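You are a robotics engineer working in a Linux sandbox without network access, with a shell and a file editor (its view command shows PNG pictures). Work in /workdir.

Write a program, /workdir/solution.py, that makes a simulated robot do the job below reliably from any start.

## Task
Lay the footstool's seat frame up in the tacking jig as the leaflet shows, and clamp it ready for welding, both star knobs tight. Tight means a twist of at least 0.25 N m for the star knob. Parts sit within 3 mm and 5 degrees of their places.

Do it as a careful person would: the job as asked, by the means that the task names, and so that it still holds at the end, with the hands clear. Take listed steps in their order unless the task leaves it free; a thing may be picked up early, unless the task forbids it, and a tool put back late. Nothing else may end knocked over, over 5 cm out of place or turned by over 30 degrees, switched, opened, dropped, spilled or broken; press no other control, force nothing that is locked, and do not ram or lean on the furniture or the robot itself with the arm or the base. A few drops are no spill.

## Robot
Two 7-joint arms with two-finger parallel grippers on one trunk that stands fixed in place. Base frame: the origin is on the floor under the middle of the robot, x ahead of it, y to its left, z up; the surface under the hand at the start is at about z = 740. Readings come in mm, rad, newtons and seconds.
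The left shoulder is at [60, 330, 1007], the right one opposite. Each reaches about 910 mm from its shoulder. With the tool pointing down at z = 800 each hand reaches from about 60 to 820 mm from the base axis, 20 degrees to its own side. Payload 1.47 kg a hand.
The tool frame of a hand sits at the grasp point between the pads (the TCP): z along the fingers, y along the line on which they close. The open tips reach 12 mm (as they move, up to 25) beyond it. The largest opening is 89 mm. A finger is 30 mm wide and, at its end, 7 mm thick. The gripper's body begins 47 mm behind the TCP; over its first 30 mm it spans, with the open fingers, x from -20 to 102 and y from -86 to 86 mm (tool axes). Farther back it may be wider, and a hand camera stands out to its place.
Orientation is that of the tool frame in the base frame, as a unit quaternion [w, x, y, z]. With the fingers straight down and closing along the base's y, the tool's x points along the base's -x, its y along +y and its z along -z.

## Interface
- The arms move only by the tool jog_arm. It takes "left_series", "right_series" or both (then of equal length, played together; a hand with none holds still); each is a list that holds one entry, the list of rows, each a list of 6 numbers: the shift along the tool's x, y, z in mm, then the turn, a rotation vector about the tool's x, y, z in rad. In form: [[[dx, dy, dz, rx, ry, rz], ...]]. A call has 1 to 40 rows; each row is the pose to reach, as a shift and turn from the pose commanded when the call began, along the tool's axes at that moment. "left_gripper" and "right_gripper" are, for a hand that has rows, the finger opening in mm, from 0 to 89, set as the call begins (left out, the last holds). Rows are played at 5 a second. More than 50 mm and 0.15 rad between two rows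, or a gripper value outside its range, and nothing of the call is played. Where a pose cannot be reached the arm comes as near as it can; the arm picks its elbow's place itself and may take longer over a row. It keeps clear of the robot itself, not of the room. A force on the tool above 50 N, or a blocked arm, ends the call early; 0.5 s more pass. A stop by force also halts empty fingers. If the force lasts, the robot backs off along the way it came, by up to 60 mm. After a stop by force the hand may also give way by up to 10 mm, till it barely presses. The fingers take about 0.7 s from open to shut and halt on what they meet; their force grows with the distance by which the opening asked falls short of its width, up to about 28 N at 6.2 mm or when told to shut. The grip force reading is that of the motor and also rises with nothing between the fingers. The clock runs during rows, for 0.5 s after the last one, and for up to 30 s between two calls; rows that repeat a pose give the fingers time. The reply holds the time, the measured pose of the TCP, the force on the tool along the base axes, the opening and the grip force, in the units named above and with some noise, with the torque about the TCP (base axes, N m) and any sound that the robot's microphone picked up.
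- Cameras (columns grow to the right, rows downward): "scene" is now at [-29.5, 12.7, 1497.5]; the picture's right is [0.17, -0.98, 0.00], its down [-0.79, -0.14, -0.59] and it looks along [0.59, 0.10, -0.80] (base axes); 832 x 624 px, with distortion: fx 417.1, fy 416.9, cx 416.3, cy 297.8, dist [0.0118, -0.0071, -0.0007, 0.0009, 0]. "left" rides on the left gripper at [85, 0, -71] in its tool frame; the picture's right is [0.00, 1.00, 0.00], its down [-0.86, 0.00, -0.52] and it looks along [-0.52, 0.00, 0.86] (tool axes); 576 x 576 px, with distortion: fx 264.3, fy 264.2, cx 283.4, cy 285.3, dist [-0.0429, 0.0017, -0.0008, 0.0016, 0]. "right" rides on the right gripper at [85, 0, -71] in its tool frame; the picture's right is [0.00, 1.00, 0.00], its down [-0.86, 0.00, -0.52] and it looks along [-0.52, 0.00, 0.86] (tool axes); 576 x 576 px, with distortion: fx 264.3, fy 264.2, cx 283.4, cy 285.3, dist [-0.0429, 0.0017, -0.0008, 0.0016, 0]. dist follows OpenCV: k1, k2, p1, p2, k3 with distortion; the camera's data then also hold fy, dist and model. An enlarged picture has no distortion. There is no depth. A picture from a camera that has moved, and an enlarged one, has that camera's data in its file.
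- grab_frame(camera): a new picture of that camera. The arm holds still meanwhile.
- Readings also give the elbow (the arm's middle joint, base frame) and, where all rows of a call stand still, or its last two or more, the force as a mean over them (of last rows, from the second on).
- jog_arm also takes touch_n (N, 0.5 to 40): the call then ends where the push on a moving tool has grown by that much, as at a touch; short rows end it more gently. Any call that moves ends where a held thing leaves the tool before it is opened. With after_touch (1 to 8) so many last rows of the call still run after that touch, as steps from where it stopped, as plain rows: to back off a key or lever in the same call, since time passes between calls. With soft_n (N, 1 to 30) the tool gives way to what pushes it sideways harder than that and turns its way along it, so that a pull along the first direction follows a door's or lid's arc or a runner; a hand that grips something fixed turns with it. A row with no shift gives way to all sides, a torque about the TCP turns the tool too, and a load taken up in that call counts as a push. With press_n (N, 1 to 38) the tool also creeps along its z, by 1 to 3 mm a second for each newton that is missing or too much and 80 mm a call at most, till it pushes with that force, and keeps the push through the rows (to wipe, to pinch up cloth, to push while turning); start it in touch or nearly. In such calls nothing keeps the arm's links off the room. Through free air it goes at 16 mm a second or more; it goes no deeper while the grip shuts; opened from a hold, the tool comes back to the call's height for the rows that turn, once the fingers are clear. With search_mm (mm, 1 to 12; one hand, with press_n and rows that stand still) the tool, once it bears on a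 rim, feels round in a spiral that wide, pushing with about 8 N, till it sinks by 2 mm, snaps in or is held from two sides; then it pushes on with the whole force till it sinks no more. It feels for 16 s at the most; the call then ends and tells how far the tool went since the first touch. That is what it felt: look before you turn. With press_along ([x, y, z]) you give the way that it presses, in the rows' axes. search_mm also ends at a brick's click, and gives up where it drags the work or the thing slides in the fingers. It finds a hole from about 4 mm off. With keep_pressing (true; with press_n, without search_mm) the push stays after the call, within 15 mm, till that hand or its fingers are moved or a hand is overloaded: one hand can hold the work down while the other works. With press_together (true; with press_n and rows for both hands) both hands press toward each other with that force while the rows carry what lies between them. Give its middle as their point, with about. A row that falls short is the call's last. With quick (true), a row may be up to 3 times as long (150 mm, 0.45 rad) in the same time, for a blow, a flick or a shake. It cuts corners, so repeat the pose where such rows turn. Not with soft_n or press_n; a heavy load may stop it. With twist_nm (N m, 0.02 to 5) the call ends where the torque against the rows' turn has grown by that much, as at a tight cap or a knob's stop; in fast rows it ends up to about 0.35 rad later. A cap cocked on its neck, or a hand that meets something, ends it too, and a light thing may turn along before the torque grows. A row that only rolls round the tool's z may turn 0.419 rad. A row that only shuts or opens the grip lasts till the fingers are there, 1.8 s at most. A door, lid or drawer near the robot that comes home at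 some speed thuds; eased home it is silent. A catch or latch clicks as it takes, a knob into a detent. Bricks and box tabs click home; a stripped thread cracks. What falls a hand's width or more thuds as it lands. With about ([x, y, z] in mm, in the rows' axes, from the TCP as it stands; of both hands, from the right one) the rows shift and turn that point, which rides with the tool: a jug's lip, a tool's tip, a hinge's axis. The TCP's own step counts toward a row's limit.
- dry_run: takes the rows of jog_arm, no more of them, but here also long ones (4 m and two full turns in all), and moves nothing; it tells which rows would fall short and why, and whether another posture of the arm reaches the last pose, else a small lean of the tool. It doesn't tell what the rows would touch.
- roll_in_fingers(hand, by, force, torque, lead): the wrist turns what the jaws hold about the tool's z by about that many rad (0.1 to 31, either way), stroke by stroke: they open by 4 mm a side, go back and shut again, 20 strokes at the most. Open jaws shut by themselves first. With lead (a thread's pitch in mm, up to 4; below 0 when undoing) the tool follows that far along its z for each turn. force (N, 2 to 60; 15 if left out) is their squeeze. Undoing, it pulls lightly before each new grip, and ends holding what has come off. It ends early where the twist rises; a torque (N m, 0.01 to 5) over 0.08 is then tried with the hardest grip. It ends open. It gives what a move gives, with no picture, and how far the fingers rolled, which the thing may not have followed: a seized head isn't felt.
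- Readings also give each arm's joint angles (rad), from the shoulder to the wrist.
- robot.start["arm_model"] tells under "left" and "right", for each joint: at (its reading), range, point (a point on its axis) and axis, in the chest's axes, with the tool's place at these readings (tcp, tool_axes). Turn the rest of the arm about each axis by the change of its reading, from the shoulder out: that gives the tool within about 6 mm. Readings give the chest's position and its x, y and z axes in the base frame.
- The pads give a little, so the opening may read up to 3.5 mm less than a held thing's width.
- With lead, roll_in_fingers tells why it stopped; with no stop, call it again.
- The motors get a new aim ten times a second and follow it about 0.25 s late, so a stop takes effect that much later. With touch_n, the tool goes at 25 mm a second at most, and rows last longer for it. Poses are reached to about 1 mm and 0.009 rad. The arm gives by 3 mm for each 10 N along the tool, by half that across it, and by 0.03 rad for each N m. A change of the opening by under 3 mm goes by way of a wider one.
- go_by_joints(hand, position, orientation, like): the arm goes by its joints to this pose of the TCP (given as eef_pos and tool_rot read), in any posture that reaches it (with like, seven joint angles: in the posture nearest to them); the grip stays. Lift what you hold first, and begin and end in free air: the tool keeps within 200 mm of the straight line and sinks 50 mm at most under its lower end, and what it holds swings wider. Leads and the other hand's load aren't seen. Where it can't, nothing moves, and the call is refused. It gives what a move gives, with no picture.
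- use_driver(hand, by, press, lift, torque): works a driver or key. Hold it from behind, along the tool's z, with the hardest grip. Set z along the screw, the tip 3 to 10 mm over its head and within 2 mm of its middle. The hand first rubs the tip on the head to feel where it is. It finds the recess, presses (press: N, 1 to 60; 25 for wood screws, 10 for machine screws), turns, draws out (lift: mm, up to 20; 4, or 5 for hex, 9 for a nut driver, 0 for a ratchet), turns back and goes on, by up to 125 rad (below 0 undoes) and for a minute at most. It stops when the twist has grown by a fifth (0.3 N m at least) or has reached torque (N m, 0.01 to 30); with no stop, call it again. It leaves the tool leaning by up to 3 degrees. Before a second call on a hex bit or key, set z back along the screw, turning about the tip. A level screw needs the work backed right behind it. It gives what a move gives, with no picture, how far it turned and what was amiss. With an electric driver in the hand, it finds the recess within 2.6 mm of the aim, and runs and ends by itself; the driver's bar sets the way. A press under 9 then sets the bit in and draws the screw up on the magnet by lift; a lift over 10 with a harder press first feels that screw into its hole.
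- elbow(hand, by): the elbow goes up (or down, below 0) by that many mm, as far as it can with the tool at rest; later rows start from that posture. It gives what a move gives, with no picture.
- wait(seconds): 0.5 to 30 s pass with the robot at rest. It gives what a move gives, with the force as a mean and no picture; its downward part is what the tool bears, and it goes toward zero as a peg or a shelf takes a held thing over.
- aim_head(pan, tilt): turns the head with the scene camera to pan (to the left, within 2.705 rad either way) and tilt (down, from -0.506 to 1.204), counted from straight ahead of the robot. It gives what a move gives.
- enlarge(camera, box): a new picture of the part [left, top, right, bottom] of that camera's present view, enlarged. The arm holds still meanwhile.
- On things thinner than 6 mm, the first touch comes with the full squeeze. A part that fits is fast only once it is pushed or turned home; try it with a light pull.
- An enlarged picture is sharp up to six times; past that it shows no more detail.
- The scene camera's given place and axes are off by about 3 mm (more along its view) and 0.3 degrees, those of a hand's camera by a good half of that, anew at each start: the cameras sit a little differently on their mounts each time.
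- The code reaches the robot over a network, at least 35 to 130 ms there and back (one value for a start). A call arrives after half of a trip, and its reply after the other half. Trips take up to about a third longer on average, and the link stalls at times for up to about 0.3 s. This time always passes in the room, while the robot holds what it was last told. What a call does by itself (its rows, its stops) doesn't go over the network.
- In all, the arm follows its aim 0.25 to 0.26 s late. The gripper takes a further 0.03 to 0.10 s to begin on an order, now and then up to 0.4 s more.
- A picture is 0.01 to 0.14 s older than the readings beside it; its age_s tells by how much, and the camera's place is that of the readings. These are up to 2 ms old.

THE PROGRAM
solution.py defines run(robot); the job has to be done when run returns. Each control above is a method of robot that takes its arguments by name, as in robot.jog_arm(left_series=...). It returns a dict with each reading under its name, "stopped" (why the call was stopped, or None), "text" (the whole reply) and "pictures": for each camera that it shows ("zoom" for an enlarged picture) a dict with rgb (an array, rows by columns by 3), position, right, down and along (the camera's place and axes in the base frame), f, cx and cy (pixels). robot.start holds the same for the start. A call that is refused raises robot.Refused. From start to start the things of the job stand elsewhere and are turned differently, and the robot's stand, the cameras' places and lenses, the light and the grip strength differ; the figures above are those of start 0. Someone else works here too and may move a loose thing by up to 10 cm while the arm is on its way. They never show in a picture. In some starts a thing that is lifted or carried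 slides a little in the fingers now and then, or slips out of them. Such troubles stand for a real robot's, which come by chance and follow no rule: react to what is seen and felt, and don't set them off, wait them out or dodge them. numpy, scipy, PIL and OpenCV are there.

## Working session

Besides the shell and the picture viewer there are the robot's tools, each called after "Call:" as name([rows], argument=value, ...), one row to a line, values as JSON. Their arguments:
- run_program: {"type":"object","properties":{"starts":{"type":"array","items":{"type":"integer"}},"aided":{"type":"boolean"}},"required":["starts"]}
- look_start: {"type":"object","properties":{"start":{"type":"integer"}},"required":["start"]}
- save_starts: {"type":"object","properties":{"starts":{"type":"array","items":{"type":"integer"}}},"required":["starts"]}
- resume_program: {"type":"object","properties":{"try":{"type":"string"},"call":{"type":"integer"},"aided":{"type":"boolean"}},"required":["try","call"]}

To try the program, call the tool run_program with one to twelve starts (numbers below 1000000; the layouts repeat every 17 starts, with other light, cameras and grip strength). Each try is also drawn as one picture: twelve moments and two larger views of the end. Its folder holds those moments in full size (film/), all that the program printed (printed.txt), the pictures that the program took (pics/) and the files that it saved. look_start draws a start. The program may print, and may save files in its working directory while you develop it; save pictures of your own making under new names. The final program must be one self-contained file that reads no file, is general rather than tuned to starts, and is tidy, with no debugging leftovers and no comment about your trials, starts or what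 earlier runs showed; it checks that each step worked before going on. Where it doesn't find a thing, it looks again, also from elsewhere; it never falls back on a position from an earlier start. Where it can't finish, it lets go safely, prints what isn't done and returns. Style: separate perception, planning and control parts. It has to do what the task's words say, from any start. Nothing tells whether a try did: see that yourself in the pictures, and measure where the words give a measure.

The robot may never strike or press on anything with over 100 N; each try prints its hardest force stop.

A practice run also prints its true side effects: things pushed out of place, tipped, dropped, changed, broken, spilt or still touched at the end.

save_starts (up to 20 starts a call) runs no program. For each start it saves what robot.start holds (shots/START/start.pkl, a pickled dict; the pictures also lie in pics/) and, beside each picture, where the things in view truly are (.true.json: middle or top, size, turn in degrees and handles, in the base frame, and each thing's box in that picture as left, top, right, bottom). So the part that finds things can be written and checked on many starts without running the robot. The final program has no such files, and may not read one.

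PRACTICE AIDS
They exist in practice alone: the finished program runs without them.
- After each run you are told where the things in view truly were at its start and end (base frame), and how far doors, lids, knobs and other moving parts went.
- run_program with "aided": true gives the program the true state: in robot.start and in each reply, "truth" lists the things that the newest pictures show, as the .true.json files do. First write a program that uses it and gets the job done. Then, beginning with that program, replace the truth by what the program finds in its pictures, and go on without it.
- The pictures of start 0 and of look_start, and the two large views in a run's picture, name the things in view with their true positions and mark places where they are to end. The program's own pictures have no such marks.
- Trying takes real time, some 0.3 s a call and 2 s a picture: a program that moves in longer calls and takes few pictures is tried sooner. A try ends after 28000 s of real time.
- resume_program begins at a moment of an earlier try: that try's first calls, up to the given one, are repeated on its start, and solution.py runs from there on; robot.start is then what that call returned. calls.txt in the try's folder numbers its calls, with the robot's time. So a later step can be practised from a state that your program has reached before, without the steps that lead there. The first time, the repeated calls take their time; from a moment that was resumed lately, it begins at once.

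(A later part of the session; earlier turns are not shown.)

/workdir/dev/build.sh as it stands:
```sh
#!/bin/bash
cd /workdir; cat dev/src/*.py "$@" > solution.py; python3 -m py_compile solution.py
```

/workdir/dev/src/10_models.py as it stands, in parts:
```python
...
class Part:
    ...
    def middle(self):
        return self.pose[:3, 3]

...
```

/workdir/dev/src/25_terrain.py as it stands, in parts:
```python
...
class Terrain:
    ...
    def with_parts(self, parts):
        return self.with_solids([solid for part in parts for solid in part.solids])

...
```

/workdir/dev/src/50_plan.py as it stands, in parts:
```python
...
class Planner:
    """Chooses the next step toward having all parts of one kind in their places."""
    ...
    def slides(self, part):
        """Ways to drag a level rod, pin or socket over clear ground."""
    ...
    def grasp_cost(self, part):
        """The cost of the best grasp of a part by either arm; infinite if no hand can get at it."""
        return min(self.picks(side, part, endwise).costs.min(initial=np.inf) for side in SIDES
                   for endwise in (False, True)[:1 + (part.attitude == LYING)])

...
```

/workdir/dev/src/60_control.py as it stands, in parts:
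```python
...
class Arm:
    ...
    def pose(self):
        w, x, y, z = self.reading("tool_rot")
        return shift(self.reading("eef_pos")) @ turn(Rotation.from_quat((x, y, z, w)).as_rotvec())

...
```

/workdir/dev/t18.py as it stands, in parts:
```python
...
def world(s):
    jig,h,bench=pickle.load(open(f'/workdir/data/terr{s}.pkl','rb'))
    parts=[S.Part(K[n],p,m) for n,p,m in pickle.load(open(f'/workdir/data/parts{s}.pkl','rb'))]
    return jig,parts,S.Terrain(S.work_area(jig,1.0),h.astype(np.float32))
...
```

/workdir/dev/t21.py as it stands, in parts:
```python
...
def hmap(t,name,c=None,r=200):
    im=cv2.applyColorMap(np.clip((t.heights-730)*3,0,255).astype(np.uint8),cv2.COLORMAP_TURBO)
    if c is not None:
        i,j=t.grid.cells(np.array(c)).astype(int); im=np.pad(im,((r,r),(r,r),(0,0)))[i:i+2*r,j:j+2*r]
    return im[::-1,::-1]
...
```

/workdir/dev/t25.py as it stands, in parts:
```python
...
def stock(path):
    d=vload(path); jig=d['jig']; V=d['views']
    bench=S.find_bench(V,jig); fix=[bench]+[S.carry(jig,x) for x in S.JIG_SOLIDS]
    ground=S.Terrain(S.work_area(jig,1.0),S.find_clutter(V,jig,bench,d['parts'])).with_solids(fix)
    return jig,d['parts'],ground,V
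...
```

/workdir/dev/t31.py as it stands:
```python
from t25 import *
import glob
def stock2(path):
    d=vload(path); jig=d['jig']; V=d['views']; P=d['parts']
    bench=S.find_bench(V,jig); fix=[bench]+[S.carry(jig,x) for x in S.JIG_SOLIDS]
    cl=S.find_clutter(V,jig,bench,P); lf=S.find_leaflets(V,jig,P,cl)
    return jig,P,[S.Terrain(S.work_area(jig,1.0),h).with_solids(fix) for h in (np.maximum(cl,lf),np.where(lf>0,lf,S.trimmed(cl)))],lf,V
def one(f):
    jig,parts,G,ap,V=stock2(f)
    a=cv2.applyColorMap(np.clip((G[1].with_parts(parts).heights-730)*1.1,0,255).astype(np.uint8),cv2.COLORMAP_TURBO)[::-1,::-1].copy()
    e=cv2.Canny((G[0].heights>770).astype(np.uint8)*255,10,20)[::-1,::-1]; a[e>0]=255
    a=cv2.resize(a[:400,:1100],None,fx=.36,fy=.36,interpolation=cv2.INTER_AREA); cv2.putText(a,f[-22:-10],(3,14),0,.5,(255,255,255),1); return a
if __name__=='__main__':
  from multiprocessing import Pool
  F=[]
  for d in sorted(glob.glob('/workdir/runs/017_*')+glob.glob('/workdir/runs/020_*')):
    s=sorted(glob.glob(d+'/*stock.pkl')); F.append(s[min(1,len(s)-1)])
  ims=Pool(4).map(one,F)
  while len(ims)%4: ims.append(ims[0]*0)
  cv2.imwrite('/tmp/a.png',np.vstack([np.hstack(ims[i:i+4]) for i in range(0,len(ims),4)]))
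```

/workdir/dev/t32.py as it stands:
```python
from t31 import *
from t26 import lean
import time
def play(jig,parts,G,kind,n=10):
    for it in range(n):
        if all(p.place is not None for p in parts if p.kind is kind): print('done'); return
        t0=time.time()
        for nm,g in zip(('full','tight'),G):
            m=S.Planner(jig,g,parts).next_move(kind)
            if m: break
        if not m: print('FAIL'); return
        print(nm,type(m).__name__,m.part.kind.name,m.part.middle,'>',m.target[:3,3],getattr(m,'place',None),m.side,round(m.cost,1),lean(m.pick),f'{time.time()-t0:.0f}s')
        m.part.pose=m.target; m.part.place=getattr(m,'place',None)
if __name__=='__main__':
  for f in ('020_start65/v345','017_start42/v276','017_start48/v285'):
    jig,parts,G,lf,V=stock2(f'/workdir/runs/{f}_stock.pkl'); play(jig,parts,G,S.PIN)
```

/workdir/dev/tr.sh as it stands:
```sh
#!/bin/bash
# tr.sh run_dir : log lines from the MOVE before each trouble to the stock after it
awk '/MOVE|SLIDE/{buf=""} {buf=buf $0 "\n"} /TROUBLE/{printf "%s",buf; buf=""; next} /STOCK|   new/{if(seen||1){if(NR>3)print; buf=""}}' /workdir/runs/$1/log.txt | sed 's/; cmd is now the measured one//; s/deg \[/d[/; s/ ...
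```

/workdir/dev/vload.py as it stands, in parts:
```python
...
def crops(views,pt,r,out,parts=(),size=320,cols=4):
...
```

Call:
run_program(starts=[66,67,68,69,70,71,73,74,75,76,77,79])

```text
start 66: the program ran to its end; ended at 775 s after 380 calls; force stops 0; side effects: none; picture: runs/021_start66/film.png
truly, at the start (base frame, mm): blue stop pin middle [326.0, 507.0, 762.0], turned -10.0 degrees; blue stop pin middle [602.0, 468.0, 772.0], turned 153.0 degrees; blue stop pin middle [380.0, 460.0, 772.0], turned 21.0 degrees; blue stop pin middle [437.0, 290.0, 772.0], turned 107.0 degrees; long tube middle [505.0, 245.0, 760.0], turned 0.0 degrees; short tube middle [316.0, 395.0, 750.0], turned -88.0 degrees; red clamp bar middle [565.0, 355.0, 756.0], turned 0.0 degrees; long tube middle [505.0, -165.0, 760.0], turned 0.0 degrees; short tube middle [545.0, 314.0, 760.0], turned 6.0 degrees; red clamp bar middle [565.0, -275.0, 756.0], turned 0.0 degrees; thin tube middle [366.0, -60.0, 757.0], turned 91.0 degrees; thin tube middle [655.0, -208.0, 757.0], turned 171.0 degrees; thin tube middle [361.0, 134.0, 757.0], turned 103.0 degrees; round leg socket middle [381.0, -371.0, 771.0], turned -106.0 degrees; round leg socket middle [317.0, -3.0, 761.0], turned -48.0 degrees; round leg socket middle [686.0, -317.0, 761.0], turned 164.0 degrees
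truly, at the end (base frame, mm): blue stop pin middle [638.0, 149.0, 780.0], turned 170.0 degrees; blue stop pin middle [442.0, -71.0, 780.0], turned -147.0 degrees; blue stop pin middle [638.0, -70.0, 780.0], turned 96.0 degrees; blue stop pin middle [442.0, 150.0, 780.0], turned -117.0 degrees; long tube middle [620.0, 40.0, 776.0], turned -90.0 degrees; short tube middle [316.0, 395.0, 750.0], turned -88.0 degrees; red clamp bar middle [565.0, 355.0, 756.0], turned 0.0 degrees; long tube middle [460.0, 39.0, 776.0], turned -90.0 degrees; short tube middle [540.0, -91.0, 776.0], turned 0.0 degrees; red clamp bar middle [565.0, -275.0, 756.0], turned 0.0 degrees; thin tube middle [366.0, -60.0, 757.0], turned 91.0 degrees; thin tube middle [655.0, -208.0, 757.0], turned 171.0 degrees; thin tube middle [361.0, 134.0, 757.0], turned 103.0 degrees; round leg socket middle [381.0, -371.0, 771.0], turned -106.0 degrees; round leg socket middle [317.0, -3.0, 761.0], turned -48.0 degrees; round leg socket middle [686.0, -317.0, 761.0], turned 164.0 degrees
Looking again, as no short tube can be brought to its place.
Looking again, as no short tube can be brought to its place.
Looking again, as no short tube can be brought to its place.
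Looking again, as no short tube can be brought to its place.
Looking again, as no short tube can be brought to its place.
Looking again, as no short tube can be brought to its place.
Looking again, as no short tube can be brought to its place.
Stopped, as no short tube can be brought to its place.
Not done: short tubes, thin tubes, leg sockets, clamp bars, star knobs.

start 67: the program ran to its end; ended at 1429 s after 564 calls; force stops 0; side effects: none; picture: runs/021_start67/film.png
truly, at the start (base frame, mm): blue stop pin middle [415.0, 550.0, 747.0], turned 2.0 degrees; blue stop pin middle [480.0, 529.0, 762.0], turned -16.0 degrees; blue stop pin middle [326.0, 259.0, 762.0], turned -85.0 degrees; blue stop pin middle [574.0, 528.0, 762.0], turned -166.0 degrees; long tube middle [505.0, 295.0, 760.0], turned 0.0 degrees; short tube middle [341.0, 165.0, 760.0], turned -105.0 degrees; red clamp bar middle [565.0, 405.0, 756.0], turned 0.0 degrees; long tube middle [505.0, -115.0, 760.0], turned 0.0 degrees; short tube middle [589.0, 348.0, 760.0], turned 0.0 degrees; red clamp bar middle [668.0, -230.0, 756.0], turned 10.0 degrees; thin tube middle [401.0, -243.0, 757.0], turned 33.0 degrees; thin tube middle [589.0, -168.0, 757.0], turned 0.0 degrees; thin tube middle [361.0, -13.0, 757.0], turned -72.0 degrees; round leg socket middle [615.0, -323.0, 771.0], turned -13.0 degrees; round leg socket middle [542.0, -253.0, 771.0], turned -112.0 degrees; round leg socket middle [520.0, -312.0, 771.0], turned -15.0 degrees
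truly, at the end (base frame, mm): blue stop pin middle [638.0, 200.0, 780.0], turned 116.0 degrees; blue stop pin middle [442.0, 200.0, 780.0], turned 119.0 degrees; blue stop pin middle [442.0, -19.0, 780.0], turned 35.0 degrees; blue stop pin middle [638.0, -20.0, 780.0], turned 150.0 degrees; long tube middle [459.0, 90.0, 776.0], turned -90.0 degrees; short tube middle [541.0, -40.0, 776.0], turned -180.0 degrees; red clamp bar middle [539.0, 167.0, 792.0], turned 0.0 degrees; long tube middle [621.0, 90.0, 776.0], turned -90.0 degrees; short tube middle [538.0, 220.0, 776.0], turned 0.0 degrees; red clamp bar middle [541.0, 12.0, 792.0], turned 0.0 degrees; thin tube middle [540.0, 134.0, 773.0], turned -180.0 degrees; thin tube middle [540.0, 90.0, 773.0], turned 0.0 degrees; thin tube middle [540.0, 45.0, 773.0], turned 0.0 degrees; round leg socket middle [483.0, -17.0, 787.0], turned 77.0 degrees; round leg socket middle [483.0, 196.0, 787.0], turned -96.0 degrees; round leg socket middle [596.0, 197.0, 787.0], turned 90.0 degrees
Looking again, as the right arm was stopped: stopped in row 10 (right hand): the held thing left the tool; the commanded pose is now the measured one.
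Looking again, as a leg socket does not seem to sit in its place.
The frame is laid up and clamped.

start 68: the program ran to its end; ended at 1547 s after 682 calls; force stops 0; side effects: none; picture: runs/021_start68/film.png
truly, at the start (base frame, mm): blue stop pin middle [438.0, 390.0, 772.0], turned 119.0 degrees; blue stop pin middle [408.0, 352.0, 772.0], turned 75.0 degrees; blue stop pin middle [498.0, 394.0, 772.0], turned -63.0 degrees; blue stop pin middle [479.0, 528.0, 762.0], turned -130.0 degrees; long tube middle [555.0, 295.0, 760.0], turned 0.0 degrees; short tube middle [400.0, 450.0, 760.0], turned -89.0 degrees; red clamp bar middle [652.0, 426.0, 756.0], turned -175.0 degrees; long tube middle [555.0, -115.0, 760.0], turned 0.0 degrees; short tube middle [639.0, 348.0, 760.0], turned 0.0 degrees; red clamp bar middle [615.0, -225.0, 756.0], turned 0.0 degrees; thin tube middle [523.0, -359.0, 747.0], turned -176.0 degrees; thin tube middle [639.0, -168.0, 757.0], turned 0.0 degrees; thin tube middle [369.0, -66.0, 747.0], turned 89.0 degrees; round leg socket middle [754.0, -202.0, 761.0], turned 53.0 degrees; round leg socket middle [437.0, -197.0, 771.0], turned 99.0 degrees; round leg socket middle [715.0, -362.0, 761.0], turned 40.0 degrees
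truly, at the end (base frame, mm): blue stop pin middle [492.0, -20.0, 780.0], turned -31.0 degrees; blue stop pin middle [688.0, 200.0, 780.0], turned -165.0 degrees; blue stop pin middle [688.0, -20.0, 780.0], turned -16.0 degrees; blue stop pin middle [492.0, 199.0, 780.0], turned -70.0 degrees; long tube middle [509.0, 90.0, 776.0], turned -90.0 degrees; short tube middle [590.0, 220.0, 776.0], turned -180.0 degrees; red clamp bar middle [590.0, 167.0, 792.0], turned -180.0 degrees; long tube middle [671.0, 91.0, 776.0], turned -90.0 degrees; short tube middle [591.0, -40.0, 776.0], turned 0.0 degrees; red clamp bar middle [591.0, 11.0, 792.0], turned 0.0 degrees; thin tube middle [590.0, 135.0, 773.0], turned 0.0 degrees; thin tube middle [590.0, 45.0, 773.0], turned 0.0 degrees; thin tube middle [590.0, 90.0, 773.0], turned 180.0 degrees; round leg socket middle [533.0, 197.0, 787.0], turned 111.0 degrees; round leg socket middle [534.0, -16.0, 787.0], turned 129.0 degrees; round leg socket middle [648.0, -17.0, 787.0], turned 176.0 degrees
Looking again, as the left arm was stopped: stopped in row 6 (left hand): the held thing left the tool; the commanded pose is now the measured one.
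Looking again, as the right arm was stopped: stopped in row 18 (right hand): the held thing left the tool; the commanded pose is now the measured one.
Looking again, as a star knob does not come tight.
Looking again, as no star knob can be brought to its place.
Looking again, as no star knob can be brought to its place.
Looking again, as no star knob can be brought to its place.
Looking again, as no star knob can be brought to its place.
Stopped, as no star knob can be brought to its place.
Not done: star knobs.

start 69: the program ran to its end; ended at 1301 s after 505 calls; force stops 0; side effects: none; picture: runs/021_start69/film.png
truly, at the start (base frame, mm): blue stop pin middle [403.0, 507.0, 772.0], turned -107.0 degrees; blue stop pin middle [357.0, 302.0, 747.0], turned 90.0 degrees; blue stop pin middle [542.0, 405.0, 772.0], turned -141.0 degrees; blue stop pin middle [369.0, 526.0, 762.0], turned -74.0 degrees; long tube middle [555.0, 295.0, 760.0], turned 0.0 degrees; short tube middle [398.0, 197.0, 760.0], turned 65.0 degrees; red clamp bar middle [610.0, 543.0, 746.0], turned 1.0 degrees; long tube middle [555.0, -115.0, 760.0], turned 0.0 degrees; short tube middle [688.0, 382.0, 760.0], turned -149.0 degrees; red clamp bar middle [615.0, -225.0, 756.0], turned 0.0 degrees; thin tube middle [368.0, -214.0, 747.0], turned 94.0 degrees; thin tube middle [715.0, -163.0, 757.0], turned 175.0 degrees; thin tube middle [427.0, 20.0, 757.0], turned -90.0 degrees; round leg socket middle [369.0, 58.0, 761.0], turned -82.0 degrees; round leg socket middle [698.0, -337.0, 771.0], turned 37.0 degrees; round leg socket middle [701.0, -269.0, 771.0], turned 3.0 degrees
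truly, at the end (base frame, mm): blue stop pin middle [688.0, -20.0, 780.0], turned -32.0 degrees; blue stop pin middle [492.0, -19.0, 780.0], turned -176.0 degrees; blue stop pin middle [492.0, 200.0, 780.0], turned 128.0 degrees; blue stop pin middle [688.0, 200.0, 780.0], turned 2.0 degrees; long tube middle [509.0, 90.0, 776.0], turned -90.0 degrees; short tube middle [590.0, -40.0, 776.0], turned 0.0 degrees; red clamp bar middle [590.0, 169.0, 792.0], turned 0.0 degrees; long tube middle [670.0, 89.0, 776.0], turned 90.0 degrees; short tube middle [589.0, 220.0, 776.0], turned -180.0 degrees; red clamp bar middle [590.0, 13.0, 792.0], turned 0.0 degrees; thin tube middle [590.0, 90.0, 773.0], turned -180.0 degrees; thin tube middle [590.0, 136.0, 773.0], turned 180.0 degrees; thin tube middle [591.0, 45.0, 773.0], turned 0.0 degrees; round leg socket middle [647.0, 196.0, 787.0], turned -67.0 degrees; round leg socket middle [533.0, -17.0, 787.0], turned 96.0 degrees; round leg socket middle [534.0, 197.0, 787.0], turned -88.0 degrees
The frame is laid up and clamped.

start 70: the program ran to its end; ended at 1320 s after 518 calls; force stops 0; side effects: none; picture: runs/021_start70/film.png
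truly, at the start (base frame, mm): blue stop pin middle [440.0, 392.0, 772.0], turned 108.0 degrees; blue stop pin middle [393.0, 247.0, 772.0], turned 154.0 degrees; blue stop pin middle [483.0, 482.0, 762.0], turned -159.0 degrees; blue stop pin middle [422.0, 495.0, 762.0], turned 126.0 degrees; long tube middle [555.0, 245.0, 760.0], turned 0.0 degrees; short tube middle [471.0, 298.0, 760.0], turned 0.0 degrees; red clamp bar middle [646.0, 411.0, 756.0], turned 36.0 degrees; long tube middle [555.0, -165.0, 760.0], turned 0.0 degrees; short tube middle [639.0, 298.0, 760.0], turned 0.0 degrees; red clamp bar middle [615.0, -275.0, 756.0], turned 0.0 degrees; thin tube middle [365.0, -129.0, 747.0], turned -85.0 degrees; thin tube middle [492.0, -333.0, 757.0], turned -16.0 degrees; thin tube middle [440.0, 49.0, 757.0], turned -91.0 degrees; round leg socket middle [421.0, -57.0, 771.0], turned -39.0 degrees; round leg socket middle [499.0, -207.0, 771.0], turned 88.0 degrees; round leg socket middle [361.0, -352.0, 752.0], turned 90.0 degrees
truly, at the end (base frame, mm): blue stop pin middle [688.0, 150.0, 780.0], turned -12.0 degrees; blue stop pin middle [688.0, -70.0, 780.0], turned -175.0 degrees; blue stop pin middle [493.0, 150.0, 780.0], turned -24.0 degrees; blue stop pin middle [492.0, -70.0, 780.0], turned -99.0 degrees; long tube middle [670.0, 41.0, 776.0], turned -90.0 degrees; short tube middle [591.0, -90.0, 776.0], turned 0.0 degrees; red clamp bar middle [590.0, 118.0, 792.0], turned 0.0 degrees; long tube middle [510.0, 40.0, 776.0], turned 90.0 degrees; short tube middle [590.0, 170.0, 776.0], turned 0.0 degrees; red clamp bar middle [590.0, -38.0, 792.0], turned 0.0 degrees; thin tube middle [590.0, 40.0, 773.0], turned 0.0 degrees; thin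 tube middle [591.0, 85.0, 773.0], turned -180.0 degrees; thin tube middle [590.0, -5.0, 773.0], turned -180.0 degrees; round leg socket middle [533.0, 147.0, 787.0], turned 82.0 degrees; round leg socket middle [533.0, -66.0, 787.0], turned -167.0 degrees; round leg socket middle [647.0, 147.0, 787.0], turned 90.0 degrees
Looking again, as the left arm was stopped: stopped in row 8 (left hand): the held thing left the tool; the commanded pose is now the measured one.
The frame is laid up and clamped.

start 71: the program ran to its end; ended at 1542 s after 621 calls; force stops 0; side effects: none; picture: runs/021_start71/film.png
truly, at the start (base frame, mm): blue stop pin middle [371.0, 266.0, 762.0], turned 149.0 degrees; blue stop pin middle [411.0, 270.0, 772.0], turned 126.0 degrees; blue stop pin middle [393.0, 74.0, 772.0], turned -163.0 degrees; blue stop pin middle [360.0, 111.0, 747.0], turned 88.0 degrees; long tube middle [566.0, 149.0, 760.0], turned 0.0 degrees; short tube middle [471.0, 198.0, 760.0], turned 0.0 degrees; red clamp bar middle [659.0, 295.0, 756.0], turned -163.0 degrees; long tube middle [555.0, -265.0, 760.0], turned 0.0 degrees; short tube middle [732.0, 205.0, 759.0], turned 7.0 degrees; red clamp bar middle [615.0, -375.0, 756.0], turned 0.0 degrees; thin tube middle [471.0, -318.0, 757.0], turned 0.0 degrees; thin tube middle [639.0, -318.0, 757.0], turned 0.0 degrees; thin tube middle [408.0, -99.0, 757.0], turned -49.0 degrees; round leg socket middle [421.0, -423.0, 771.0], turned -121.0 degrees; round leg socket middle [371.0, -194.0, 761.0], turned 93.0 degrees; round leg socket middle [473.0, -455.0, 771.0], turned 176.0 degrees
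truly, at the end (base frame, mm): blue stop pin middle [492.0, -169.0, 780.0], turned -121.0 degrees; blue stop pin middle [688.0, -170.0, 780.0], turned -37.0 degrees; blue stop pin middle [492.0, 50.0, 780.0], turned -149.0 degrees; blue stop pin middle [687.0, 50.0, 780.0], turned -15.0 degrees; long tube middle [509.0, -59.0, 776.0], turned -90.0 degrees; short tube middle [590.0, -190.0, 776.0], turned 0.0 degrees; red clamp bar middle [591.0, 18.0, 792.0], turned 180.0 degrees; long tube middle [670.0, -60.0, 776.0], turned -90.0 degrees; short tube middle [590.0, 71.0, 776.0], turned 0.0 degrees; red clamp bar middle [591.0, -137.0, 792.0], turned 0.0 degrees; thin tube middle [591.0, -14.0, 773.0], turned -180.0 degrees; thin tube middle [591.0, -60.0, 773.0], turned 0.0 degrees; thin tube middle [591.0, -105.0, 773.0], turned 180.0 degrees; round leg socket middle [534.0, 47.0, 787.0], turned -124.0 degrees; round leg socket middle [647.0, 48.0, 787.0], turned 31.0 degrees; round leg socket middle [647.0, -166.0, 787.0], turned -64.0 degrees
Looking again, as the right arm was stopped: stopped in row 1 (right hand): the held thing left the tool; the commanded pose is now the measured one.
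The frame is laid up and clamped.

start 73: the program ran to its end; ended at 1204 s after 455 calls; force stops 0; side effects: none; picture: runs/021_start73/film.png
truly, at the start (base frame, mm): blue stop pin middle [546.0, 293.0, 772.0], turned 114.0 degrees; blue stop pin middle [618.0, 295.0, 772.0], turned 129.0 degrees; blue stop pin middle [426.0, 192.0, 762.0], turned -149.0 degrees; blue stop pin middle [414.0, 322.0, 762.0], turned 115.0 degrees; long tube middle [605.0, 195.0, 760.0], turned 0.0 degrees; short tube middle [521.0, 248.0, 760.0], turned 0.0 degrees; red clamp bar middle [754.0, 351.0, 756.0], turned -156.0 degrees; long tube middle [605.0, -215.0, 760.0], turned 0.0 degrees; short tube middle [689.0, 248.0, 760.0], turned 0.0 degrees; red clamp bar middle [665.0, -325.0, 756.0], turned 0.0 degrees; thin tube middle [448.0, -320.0, 757.0], turned 84.0 degrees; thin tube middle [661.0, -286.0, 757.0], turned 4.0 degrees; thin tube middle [447.0, -4.0, 757.0], turned -89.0 degrees; round leg socket middle [416.0, -432.0, 761.0], turned -26.0 degrees; round leg socket middle [799.0, -430.0, 761.0], turned 111.0 degrees; round leg socket middle [403.0, -108.0, 752.0], turned 88.0 degrees
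truly, at the end (base frame, mm): blue stop pin middle [542.0, -120.0, 780.0], turned -36.0 degrees; blue stop pin middle [543.0, 100.0, 780.0], turned 99.0 degrees; blue stop pin middle [738.0, -119.0, 780.0], turned -59.0 degrees; blue stop pin middle [738.0, 100.0, 780.0], turned -50.0 degrees; long tube middle [721.0, -9.0, 776.0], turned 90.0 degrees; short tube middle [641.0, -139.0, 776.0], turned -180.0 degrees; red clamp bar middle [639.0, 68.0, 792.0], turned 180.0 degrees; long tube middle [560.0, -10.0, 776.0], turned 90.0 degrees; short tube middle [640.0, 121.0, 776.0], turned 0.0 degrees; red clamp bar middle [640.0, -87.0, 792.0], turned 0.0 degrees; thin tube middle [640.0, 36.0, 773.0], turned -180.0 degrees; thin tube middle [640.0, -9.0, 773.0], turned 0.0 degrees; thin tube middle [640.0, -54.0, 773.0], turned 180.0 degrees; round leg socket middle [583.0, -117.0, 787.0], turned -11.0 degrees; round leg socket middle [583.0, 97.0, 787.0], turned 111.0 degrees; round leg socket middle [697.0, 96.0, 787.0], turned -30.0 degrees
Not done: leg sockets.

start 74: the program ran to its end; ended at 1392 s after 555 calls; force stops 0; side effects: none; picture: runs/021_start74/film.png
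truly, at the start (base frame, mm): blue stop pin middle [534.0, 349.0, 772.0], turned 79.0 degrees; blue stop pin middle [477.0, 446.0, 747.0], turned 174.0 degrees; blue stop pin middle [593.0, 249.0, 772.0], turned -140.0 degrees; blue stop pin middle [416.0, 295.0, 772.0], turned -178.0 degrees; long tube middle [555.0, 195.0, 760.0], turned 0.0 degrees; short tube middle [471.0, 248.0, 760.0], turned 0.0 degrees; red clamp bar middle [615.0, 305.0, 756.0], turned 0.0 degrees; long tube middle [555.0, -215.0, 760.0], turned 0.0 degrees; short tube middle [558.0, 437.0, 750.0], turned 5.0 degrees; red clamp bar middle [760.0, -329.0, 753.0], turned -12.0 degrees; thin tube middle [471.0, -268.0, 757.0], turned 0.0 degrees; thin tube middle [639.0, -268.0, 757.0], turned 0.0 degrees; thin tube middle [427.0, -80.0, 757.0], turned -90.0 degrees; round leg socket middle [363.0, -125.0, 761.0], turned -8.0 degrees; round leg socket middle [613.0, -309.0, 771.0], turned 59.0 degrees; round leg socket middle [474.0, -353.0, 771.0], turned 112.0 degrees
truly, at the end (base frame, mm): blue stop pin middle [492.0, 100.0, 780.0], turned 4.0 degrees; blue stop pin middle [688.0, -120.0, 780.0], turned -162.0 degrees; blue stop pin middle [492.0, -119.0, 780.0], turned 69.0 degrees; blue stop pin middle [688.0, 101.0, 780.0], turned -42.0 degrees; long tube middle [509.0, -9.0, 776.0], turned -90.0 degrees; short tube middle [590.0, -140.0, 776.0], turned 0.0 degrees; red clamp bar middle [590.0, 68.0, 792.0], turned 0.0 degrees; long tube middle [671.0, -10.0, 776.0], turned 90.0 degrees; short tube middle [591.0, 120.0, 776.0], turned 0.0 degrees; red clamp bar middle [591.0, -87.0, 792.0], turned 0.0 degrees; thin tube middle [590.0, -55.0, 773.0], turned 0.0 degrees; thin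 tube middle [590.0, -9.0, 773.0], turned 0.0 degrees; thin tube middle [591.0, 35.0, 773.0], turned 0.0 degrees; round leg socket middle [647.0, 96.0, 787.0], turned 36.0 degrees; round leg socket middle [533.0, 96.0, 787.0], turned 74.0 degrees; round leg socket middle [534.0, -116.0, 787.0], turned -142.0 degrees
Looking again, as the fingers missed a short tube.
The frame is laid up and clamped.

start 75: the program ran to its end; ended at 1175 s after 473 calls; force stops 0; side effects: none; picture: runs/021_start75/film.png
truly, at the start (base frame, mm): blue stop pin middle [628.0, 338.0, 772.0], turned 18.0 degrees; blue stop pin middle [669.0, 451.0, 772.0], turned -162.0 degrees; blue stop pin middle [496.0, 203.0, 772.0], turned -66.0 degrees; blue stop pin middle [669.0, 347.0, 772.0], turned -115.0 degrees; long tube middle [605.0, 295.0, 760.0], turned 0.0 degrees; short tube middle [424.0, 303.0, 750.0], turned -90.0 degrees; red clamp bar middle [665.0, 405.0, 756.0], turned 0.0 degrees; long tube middle [605.0, -115.0, 760.0], turned 0.0 degrees; short tube middle [763.0, 349.0, 760.0], turned 171.0 degrees; red clamp bar middle [617.0, -227.0, 756.0], turned -171.0 degrees; thin tube middle [521.0, -168.0, 757.0], turned 0.0 degrees; thin tube middle [776.0, -337.0, 757.0], turned -178.0 degrees; thin tube middle [480.0, 96.0, 757.0], turned 92.0 degrees; round leg socket middle [811.0, -251.0, 761.0], turned -46.0 degrees; round leg socket middle [417.0, -209.0, 761.0], turned -167.0 degrees; round leg socket middle [626.0, -365.0, 761.0], turned -177.0 degrees
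truly, at the end (base frame, mm): blue stop pin middle [542.0, -20.0, 780.0], turned 94.0 degrees; blue stop pin middle [738.0, 200.0, 780.0], turned 152.0 degrees; blue stop pin middle [738.0, -20.0, 780.0], turned -156.0 degrees; blue stop pin middle [542.0, 200.0, 780.0], turned -101.0 degrees; long tube middle [720.0, 90.0, 776.0], turned -90.0 degrees; short tube middle [639.0, 220.0, 776.0], turned 180.0 degrees; red clamp bar middle [640.0, 168.0, 792.0], turned 0.0 degrees; long tube middle [559.0, 90.0, 776.0], turned 90.0 degrees; short tube middle [640.0, -39.0, 776.0], turned -180.0 degrees; red clamp bar middle [641.0, 12.0, 792.0], turned 180.0 degrees; thin tube middle [640.0, 45.0, 773.0], turned 0.0 degrees; thin tube middle [641.0, 135.0, 773.0], turned 180.0 degrees; thin tube middle [640.0, 90.0, 773.0], turned 180.0 degrees; round leg socket middle [697.0, -16.0, 787.0], turned -31.0 degrees; round leg socket middle [583.0, 196.0, 787.0], turned -151.0 degrees; round leg socket middle [584.0, -17.0, 787.0], turned 153.0 degrees
The frame is laid up and clamped.

start 76: the program ran to its end; ended at 1806 s after 757 calls; force stops 0; side effects: none; picture: runs/021_start76/film.png
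truly, at the start (base frame, mm): blue stop pin middle [642.0, 542.0, 747.0], turned 172.0 degrees; blue stop pin middle [671.0, 556.0, 762.0], turned 2.0 degrees; blue stop pin middle [780.0, 283.0, 762.0], turned 16.0 degrees; blue stop pin middle [589.0, 420.0, 772.0], turned 132.0 degrees; long tube middle [605.0, 295.0, 760.0], turned 0.0 degrees; short tube middle [521.0, 348.0, 760.0], turned 0.0 degrees; red clamp bar middle [742.0, 460.0, 756.0], turned -150.0 degrees; long tube middle [605.0, -115.0, 760.0], turned 0.0 degrees; short tube middle [476.0, 140.0, 760.0], turned 72.0 degrees; red clamp bar middle [868.0, -251.0, 746.0], turned 90.0 degrees; thin tube middle [521.0, -168.0, 757.0], turned 0.0 degrees; thin tube middle [689.0, -168.0, 757.0], turned 0.0 degrees; thin tube middle [412.0, 153.0, 747.0], turned -91.0 degrees; round leg socket middle [628.0, -337.0, 771.0], turned 58.0 degrees; round leg socket middle [464.0, -364.0, 761.0], turned 6.0 degrees; round leg socket middle [699.0, -218.0, 771.0], turned -88.0 degrees
truly, at the end (base frame, mm): blue stop pin middle [738.0, 200.0, 780.0], turned 73.0 degrees; blue stop pin middle [542.0, -20.0, 780.0], turned 151.0 degrees; blue stop pin middle [738.0, -21.0, 780.0], turned 76.0 degrees; blue stop pin middle [542.0, 200.0, 780.0], turned 87.0 degrees; long tube middle [721.0, 90.0, 776.0], turned 90.0 degrees; short tube middle [641.0, -40.0, 776.0], turned 0.0 degrees; red clamp bar middle [640.0, 168.0, 792.0], turned -180.0 degrees; long tube middle [559.0, 91.0, 776.0], turned 90.0 degrees; short tube middle [641.0, 219.0, 776.0], turned 180.0 degrees; red clamp bar middle [641.0, 12.0, 792.0], turned 0.0 degrees; thin tube middle [642.0, 135.0, 773.0], turned 180.0 degrees; thin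 tube middle [639.0, 89.0, 773.0], turned 0.0 degrees; thin tube middle [642.0, 45.0, 773.0], turned 180.0 degrees; round leg socket middle [583.0, 197.0, 787.0], turned -2.0 degrees; round leg socket middle [697.0, -17.0, 787.0], turned -105.0 degrees; round leg socket middle [582.0, -17.0, 787.0], turned -117.0 degrees
Looking again, as the left arm was stopped: stopped in row 1 (left hand): the held thing left the tool; the commanded pose is now the measured one.
Looking again, as the right arm was stopped: stopped in row 14 (right hand): the held thing left the tool; the commanded pose is now the measured one.
Looking again, as a star knob is not where it was.
The frame is laid up and clamped.

start 77: the program ran to its end; ended at 1394 s after 538 calls; force stops 0; side effects: none; picture: runs/021_start77/film.png
truly, at the start (base frame, mm): blue stop pin middle [778.0, 306.0, 772.0], turned 83.0 degrees; blue stop pin middle [516.0, 14.0, 772.0], turned 141.0 degrees; blue stop pin middle [578.0, 311.0, 772.0], turned -70.0 degrees; blue stop pin middle [732.0, 271.0, 772.0], turned -90.0 degrees; long tube middle [655.0, 95.0, 760.0], turned 0.0 degrees; short tube middle [498.0, 245.0, 760.0], turned 97.0 degrees; red clamp bar middle [715.0, 205.0, 756.0], turned 0.0 degrees; long tube middle [655.0, -315.0, 760.0], turned 0.0 degrees; short tube middle [739.0, 148.0, 760.0], turned 0.0 degrees; red clamp bar middle [715.0, -425.0, 756.0], turned 0.0 degrees; thin tube middle [524.0, -557.0, 747.0], turned 4.0 degrees; thin tube middle [739.0, -368.0, 757.0], turned 0.0 degrees; thin tube middle [469.0, -242.0, 747.0], turned -84.0 degrees; round leg socket middle [516.0, -424.0, 771.0], turned 58.0 degrees; round leg socket middle [701.0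, -553.0, 761.0], turned -178.0 degrees; round leg socket middle [514.0, -514.0, 771.0], turned -102.0 degrees
truly, at the end (base frame, mm): blue stop pin middle [592.0, -220.0, 780.0], turned -7.0 degrees; blue stop pin middle [788.0, -220.0, 780.0], turned 141.0 degrees; blue stop pin middle [592.0, 0.0, 780.0], turned -160.0 degrees; blue stop pin middle [788.0, 1.0, 780.0], turned 148.0 degrees; long tube middle [770.0, -110.0, 776.0], turned 90.0 degrees; short tube middle [691.0, -240.0, 776.0], turned -180.0 degrees; red clamp bar middle [691.0, -32.0, 792.0], turned 0.0 degrees; long tube middle [609.0, -109.0, 776.0], turned 90.0 degrees; short tube middle [690.0, 21.0, 776.0], turned 0.0 degrees; red clamp bar middle [691.0, -188.0, 792.0], turned 0.0 degrees; thin tube middle [690.0, -65.0, 773.0], turned 0.0 degrees; thin tube middle [691.0, -155.0, 773.0], turned 0.0 degrees; thin tube middle [690.0, -110.0, 773.0], turned 0.0 degrees; round leg socket middle [634.0, -216.0, 787.0], turned 119.0 degrees; round leg socket middle [747.0, -2.0, 787.0], turned -163.0 degrees; round leg socket middle [747.0, -216.0, 787.0], turned 150.0 degrees
Looking again, as the fingers touched something on the way to a long tube.
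The frame is laid up and clamped.

start 79: the program ran to its end; ended at 1458 s after 582 calls; force stops 0; side effects: none; picture: runs/021_start79/film.png
truly, at the start (base frame, mm): blue stop pin middle [433.0, 426.0, 762.0], turned -57.0 degrees; blue stop pin middle [501.0, 99.0, 772.0], turned -112.0 degrees; blue stop pin middle [412.0, 221.0, 762.0], turned 41.0 degrees; blue stop pin middle [420.0, 175.0, 762.0], turned -179.0 degrees; long tube middle [605.0, 195.0, 760.0], turned 0.0 degrees; short tube middle [521.0, 248.0, 760.0], turned 0.0 degrees; red clamp bar middle [718.0, 363.0, 756.0], turned 68.0 degrees; long tube middle [605.0, -215.0, 760.0], turned 0.0 degrees; short tube middle [689.0, 248.0, 760.0], turned 0.0 degrees; red clamp bar middle [792.0, -315.0, 754.0], turned 169.0 degrees; thin tube middle [668.0, -404.0, 757.0], turned 91.0 degrees; thin tube middle [689.0, -268.0, 757.0], turned 0.0 degrees; thin tube middle [442.0, 41.0, 757.0], turned 68.0 degrees; round leg socket middle [802.0, -415.0, 761.0], turned 112.0 degrees; round leg socket middle [711.0, -404.0, 771.0], turned -33.0 degrees; round leg socket middle [515.0, -309.0, 771.0], turned 18.0 degrees
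truly, at the end (base frame, mm): blue stop pin middle [738.0, 101.0, 780.0], turned 63.0 degrees; blue stop pin middle [738.0, -120.0, 780.0], turned -36.0 degrees; blue stop pin middle [543.0, -120.0, 780.0], turned 161.0 degrees; blue stop pin middle [542.0, 100.0, 780.0], turned -163.0 degrees; long tube middle [721.0, -9.0, 776.0], turned 90.0 degrees; short tube middle [642.0, -140.0, 776.0], turned -180.0 degrees; red clamp bar middle [639.0, 68.0, 792.0], turned 0.0 degrees; long tube middle [560.0, -10.0, 776.0], turned 90.0 degrees; short tube middle [641.0, 120.0, 776.0], turned 0.0 degrees; red clamp bar middle [640.0, -88.0, 792.0], turned -180.0 degrees; thin tube middle [639.0, 35.0, 773.0], turned -180.0 degrees; thin tube middle [639.0, -9.0, 773.0], turned 0.0 degrees; thin tube middle [641.0, -55.0, 773.0], turned 180.0 degrees; round leg socket middle [584.0, 97.0, 787.0], turned 87.0 degrees; round leg socket middle [696.0, -116.0, 787.0], turned 12.0 degrees; round leg socket middle [584.0, -117.0, 787.0], turned 139.0 degrees
Looking again, as the fingers missed a star knob.
The frame is laid up and clamped.
```

```bash
cd /workdir; rm -rf runs/021_*/pics; bash dev/tr.sh 021_start68 | cut -c1-170 | head -70; echo; tail -12 runs/021_start73/log.txt | cut -c1-170; echo; bash dev/tr.sh 021_start67 | cut -c1-170
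```

```text
[79 160] MOVE stop pin upright [498.0, 394.0, 772.0] > 0 left c0.2 lean 0/0 open 24.0
[81 164]   loose m1.00 d [-0.1, 0.2, 0.0] d[0.0, -0.0, 0.0]
[86 171]   grip 14.3 27.6 F [-0.3, 0.8, 0.2]
[87 174]   stop:  6 (left hand): the held thing left the tool [498.4, 394.3, 854.0] F [0.5, 0.1, 0.0] w 0.1
[87 174] TROUBLE the left arm was stopped:  6 (left hand): the held thing left the tool; the commanded  [0.1, 89.0]
[115 234] STOCK 19 placed 1 jig [589.98, 90.03, 766.22] real 380
[115 234]    new star knob [492.0, 323.8, 765.0] yaw 23.0 z axis [-0.0, 0.0, 1.0] m 0.73 None
[115 234]    new stop pin [540.0, 382.5, 757.0] yaw -79.0 z axis [0.17, -0.98, 0.0] m 0.97 None
[281 524] MOVE thin tube upright [523.0, -359.0, 748.0] > 1 right c3.1 lean 30/30 open 20.0
[283 528]   loose m0.90 d [-0.2, 0.6, 0.0] d[-0.0, 0.0, -0.1]
[285 533]   feel True err [-1.6, 0.2, -1.8] 3N
[286 534]   grip 14.9 27.9 F [-0.1, 0.3, -0.1]
[286 534]   inward [0.0, 120.0, 32.0]
[287 538]   stop:  18 (right hand): the held thing left the tool [495.5, -241.7, 827.1] F [0.6, 0.8, -1.2] w 0.0
[287 538] TROUBLE the right arm was stopped:  18 (right hand): the held thing left the tool; the command [24.2, 0.0]
[315 602] STOCK 19 placed 9 jig [589.98, 90.03, 766.22] real 933
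[315 602]    new thin tube [522.2, -247.1, 757.5] yaw -179.0 z axis [-0.0, -0.0, 1.0] m 1.0 None
[508 1102] MOVE star knob upright [492.0, 324.0, 765.0] > 1 left c0.3 lean 0/0 open 48.0
[512 1119]   loose m0.79 d [-0.3, -0.0, 0.0] d[0.0, 0.0, -2.9]
[515 1125]   grip 38.0 27.7 F [0.6, -0.3, -0.3]
[519 1131]   hand m0.27 d [-0.5, 0.0, -1.0] d[0.0, -0.2, 7.5]
[522 1133]   hand m0.49 d [0.3, 0.0, 0.1] d[0.0, -0.1, -0.2]
[528 1143]   feel True err [1.5, -0.0, 4.2] 4N
[529 1144]   feel False err [0.5, 0.2, 3.4] 9N
[530 1145]   feel False err [0.6, 0.2, 3.3] 9N
[531 1201]   ROLL [589.9, 167.3, 843.2] 12.915 the grip shut on nothing
[532 1203]   ROLL [589.9, 167.2, 843.2] None the jaws are shut, and hold nothing
[533 1205]   ROLL [589.9, 167.2, 843.2] None the jaws are shut, and hold nothing
[534 1207]   ROLL [589.9, 167.2, 843.2] None the jaws are shut, and hold nothing
[535 1209]   ROLL [589.9, 167.2, 843.2] None the jaws are shut, and hold nothing
[536 1211]   ROLL [589.9, 167.2, 843.2] None the jaws are shut, and hold nothing
[537 1213]   ROLL [589.9, 167.2, 843.2] None the jaws are shut, and hold nothing
[538 1215]   ROLL [589.9, 167.2, 843.2] None the jaws are shut, and hold nothing
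[539 1217]   ROLL [589.9, 167.2, 843.2] None the jaws are shut, and hold nothing
[540 1219]   ROLL [589.9, 167.2, 843.2] None the jaws are shut, and hold nothing
[541 1221]   ROLL [589.9, 167.2, 843.2] None the jaws are shut, and hold nothing
[542 1223]   ROLL [589.9, 167.2, 843.2] None the jaws are shut, and hold nothing
[543 1226]   ROLL [589.9, 167.2, 843.2] None the jaws are shut, and hold nothing
[544 1228]   ROLL [589.9, 167.3, 843.2] None the jaws are shut, and hold nothing
[545 1230]   ROLL [589.9, 167.2, 843.2] None the jaws are shut, and hold nothing
[546 1232]   ROLL [589.9, 167.2, 843.2] None the jaws are shut, and hold nothing
[547 1234]   ROLL [589.9, 167.3, 843.2] None the jaws are shut, and hold nothing
[548 1236]   ROLL [589.9, 167.2, 843.2] None the jaws are shut, and hold nothing
[549 1238]   ROLL [589.9, 167.3, 843.2] None the jaws are shut, and hold nothing
[550 1240]   ROLL [589.9, 167.2, 843.2] None the jaws are shut, and hold nothing
[550 1240] TROUBLE a star knob does not come tight [0.0, 56.8]
[578 1303] STOCK 19 placed 18 jig [589.98, 90.03, 766.22] real 1877
[578 1303]    new star knob [665.1, 213.8, 774.0] yaw -56.0 z axis [-0.19, 0.98, -0.01] m 0.57 None
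[578 1303] TROUBLE no star knob can be brought to its place [88.4, 88.8]
[604 1362] STOCK 18 placed 18 jig [589.98, 90.03, 766.22] real 1952
[604 1362] TROUBLE no star knob can be brought to its place [88.4, 88.8]
[630 1424] STOCK 19 placed 18 jig [589.98, 90.03, 766.22] real 2026
[630 1424]    new star knob [976.7, -393.9, 757.6] yaw -97.0 z axis [0.02, 1.0, -0.0] m 0.62 None
[630 1424] TROUBLE no star knob can be brought to its place [88.4, 88.8]
[656 1487] STOCK 19 placed 18 jig [589.98, 90.03, 766.22] real 2089
[656 1487]    new star knob [664.1, 213.4, 775.3] yaw 126.0 z axis [-0.25, 0.97, 0.04] m 0.52 None
[656 1487] TROUBLE no star knob can be brought to its place [88.4, 88.8]
[682 1547] STOCK 19 placed 18 jig [589.98, 90.03, 766.22] real 2150
[682 1547]    new star knob [667.4, 212.7, 774.0] yaw -52.0 z axis [-0.25, 0.96, -0.1] m 0.57 None
[682 1547] TROUBLE no star knob can be brought to its place [88.4, 88.8]

[405 940] MOVE star knob upright [563.0, 434.0, 755.0] > 1 left c1.2 lean 0/0 open 48.0
[409 955]   loose m0.87 d [-0.5, -0.0, 0.0] deg [0.0, 0.0, -3.0]
[413 962]   grip 38.0 25.5 F [-0.1, -0.4, 0.1]
[417 967]   hand m0.79 d [0.8, 0.1, 0.1] deg [0.0, -0.0, -1.7]
[421 974]   feel False err [-0.3, -0.2, 1.2] 4N
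[422 1039]   ROLL [640.0, 68.2, 840.0] 16.93 
[423 1102]   ROLL [639.2, 68.6, 837.5] 15.708 
[424 1138]   ROLL [640.2, 68.6, 836.6] 5.253 the twist at the wrist rose to the torque asked for
[427 1140]   seat m0.77 d [-0.2, 0.1, -0.2] deg [-0.1, -0.1, 11.0]
[455 1204] STOCK 19 placed 18 jig [639.9, -9.83, 766.24] real 1856
[455 1204]    new leg socket [874.5, 11.6, 752.5] yaw 168.0 z axis [-0.96, 0.28, 0.0] m 0.51 None
[455 1204] END real 1856 cpu 57 rss 289

[293 569] MOVE thin tube upright [361.0, -13.0, 758.0] > 0 right c2.0 lean 20/20 open 25.0
[295 574]   loose m0.90 d [-0.1, -0.2, 0.0] d[-0.0, -0.0, -0.2]
[298 580]   grip 15.0 21.1 F [0.0, 0.1, 0.2]
[298 580]   inward [60.0, -104.0, 12.0]
[299 583]   stop:  10 (right hand): the held thing left the tool [397.4, -68.9, 793.3] F [-0.4, -0.1, -0.4] w 0.2
[299 583] TROUBLE the right arm was stopped:  10 (right hand): the held thing left the tool; the command [24.4, 0.2]
[328 648] STOCK 19 placed 10 jig [539.99, 89.95, 766.02] real 975
[328 648]    new thin tube [377.2, -36.6, 757.5] yaw 108.0 z axis [0.0, -0.0, 1.0] m 1.0 None
[367 728] MOVE leg socket upright [541.0, -253.0, 771.0] > 1 right c0.4 lean 0/0 open 35.0
[369 733]   loose m0.57 d [0.7, 0.2, -0.0] d[-0.0, 0.0, 0.0]
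[374 741]   grip 25.1 20.9 F [0.6, 0.4, 0.2]
[378 747]   hand m0.82 d [-0.3, -0.1, 0.4] d[0.0, -0.3, 0.0]
[384 758]   feel False err [0.0, 0.0, 1.0] 4N
[388 761]   seat m0.70 d [-0.4, -0.4, -3.0] d[-0.2, -0.0, -0.0]
[388 761] TROUBLE a leg socket does not seem to sit in its place [19.1, 30.0]
[415 825] STOCK 19 placed 13 jig [539.99, 89.95, 766.02] real 1171
[564 1429] STOCK 19 placed 19 jig [539.99, 89.95, 766.02] real 2050
```

```bash
cd /workdir/dev; bash build.sh; ls ../runs/021_start66/*stock*; cat > t33.py <<'E'
from t32 import *
f=sorted(glob.glob('/workdir/runs/021_start66/*stock.pkl'))[1]
jig,parts,G,lf,V=stock2(f)
p=[p for p in parts if p.kind is S.SHORT_TUBE and p.place is None][0]; print(p.pose.round(2)); c=p.middle
f=lambda t:cv2.resize(hmap(t.with_parts(parts),'',c,150),(400,400),interpolation=0)
from t18 import world
j2,p2,g2=world(15)
crops(V,c,120,'/tmp/b.png',[],400,4); im=cv2.imread('/tmp/b.png')
cv2.imwrite('/tmp/a.png',np.vstack([np.hstack([f(G[0]),f(G[1]),f(g2),f(g2)*0]),im[:400]]))
print([q.pose.round(2) for q in p2 if q.kind is S.SHORT_TUBE and q.middle[0]<400])
for g in G+[g2]:
    pl=S.Planner(jig,g,parts); print(pl.grasp_cost(p),len(pl.slides(p)))
E
python3 t33.py
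```

```text
../runs/021_start66/v048_stock.pkl
../runs/021_start66/v224_stock.pkl
../runs/021_start66/v250_stock.pkl
../runs/021_start66/v276_stock.pkl
../runs/021_start66/v302_stock.pkl
../runs/021_start66/v328_stock.pkl
../runs/021_start66/v354_stock.pkl
../runs/021_start66/v380_stock.pklTraceback (most recent call last):
  File "/workdir/dev/t33.py", line 4, in <module>
    p=[p for p in parts if p.kind is S.SHORT_TUBE and p.place is None][0]; print(p.pose.round(2)); c=p.middle
      ~~~~~~~~~~~~~~~~~~~~~~~~~~~~~~~~~~~~~~~~~~~~~~~~~~~~~~~~~~~~~~~~^^^
IndexError: list index out of range
```

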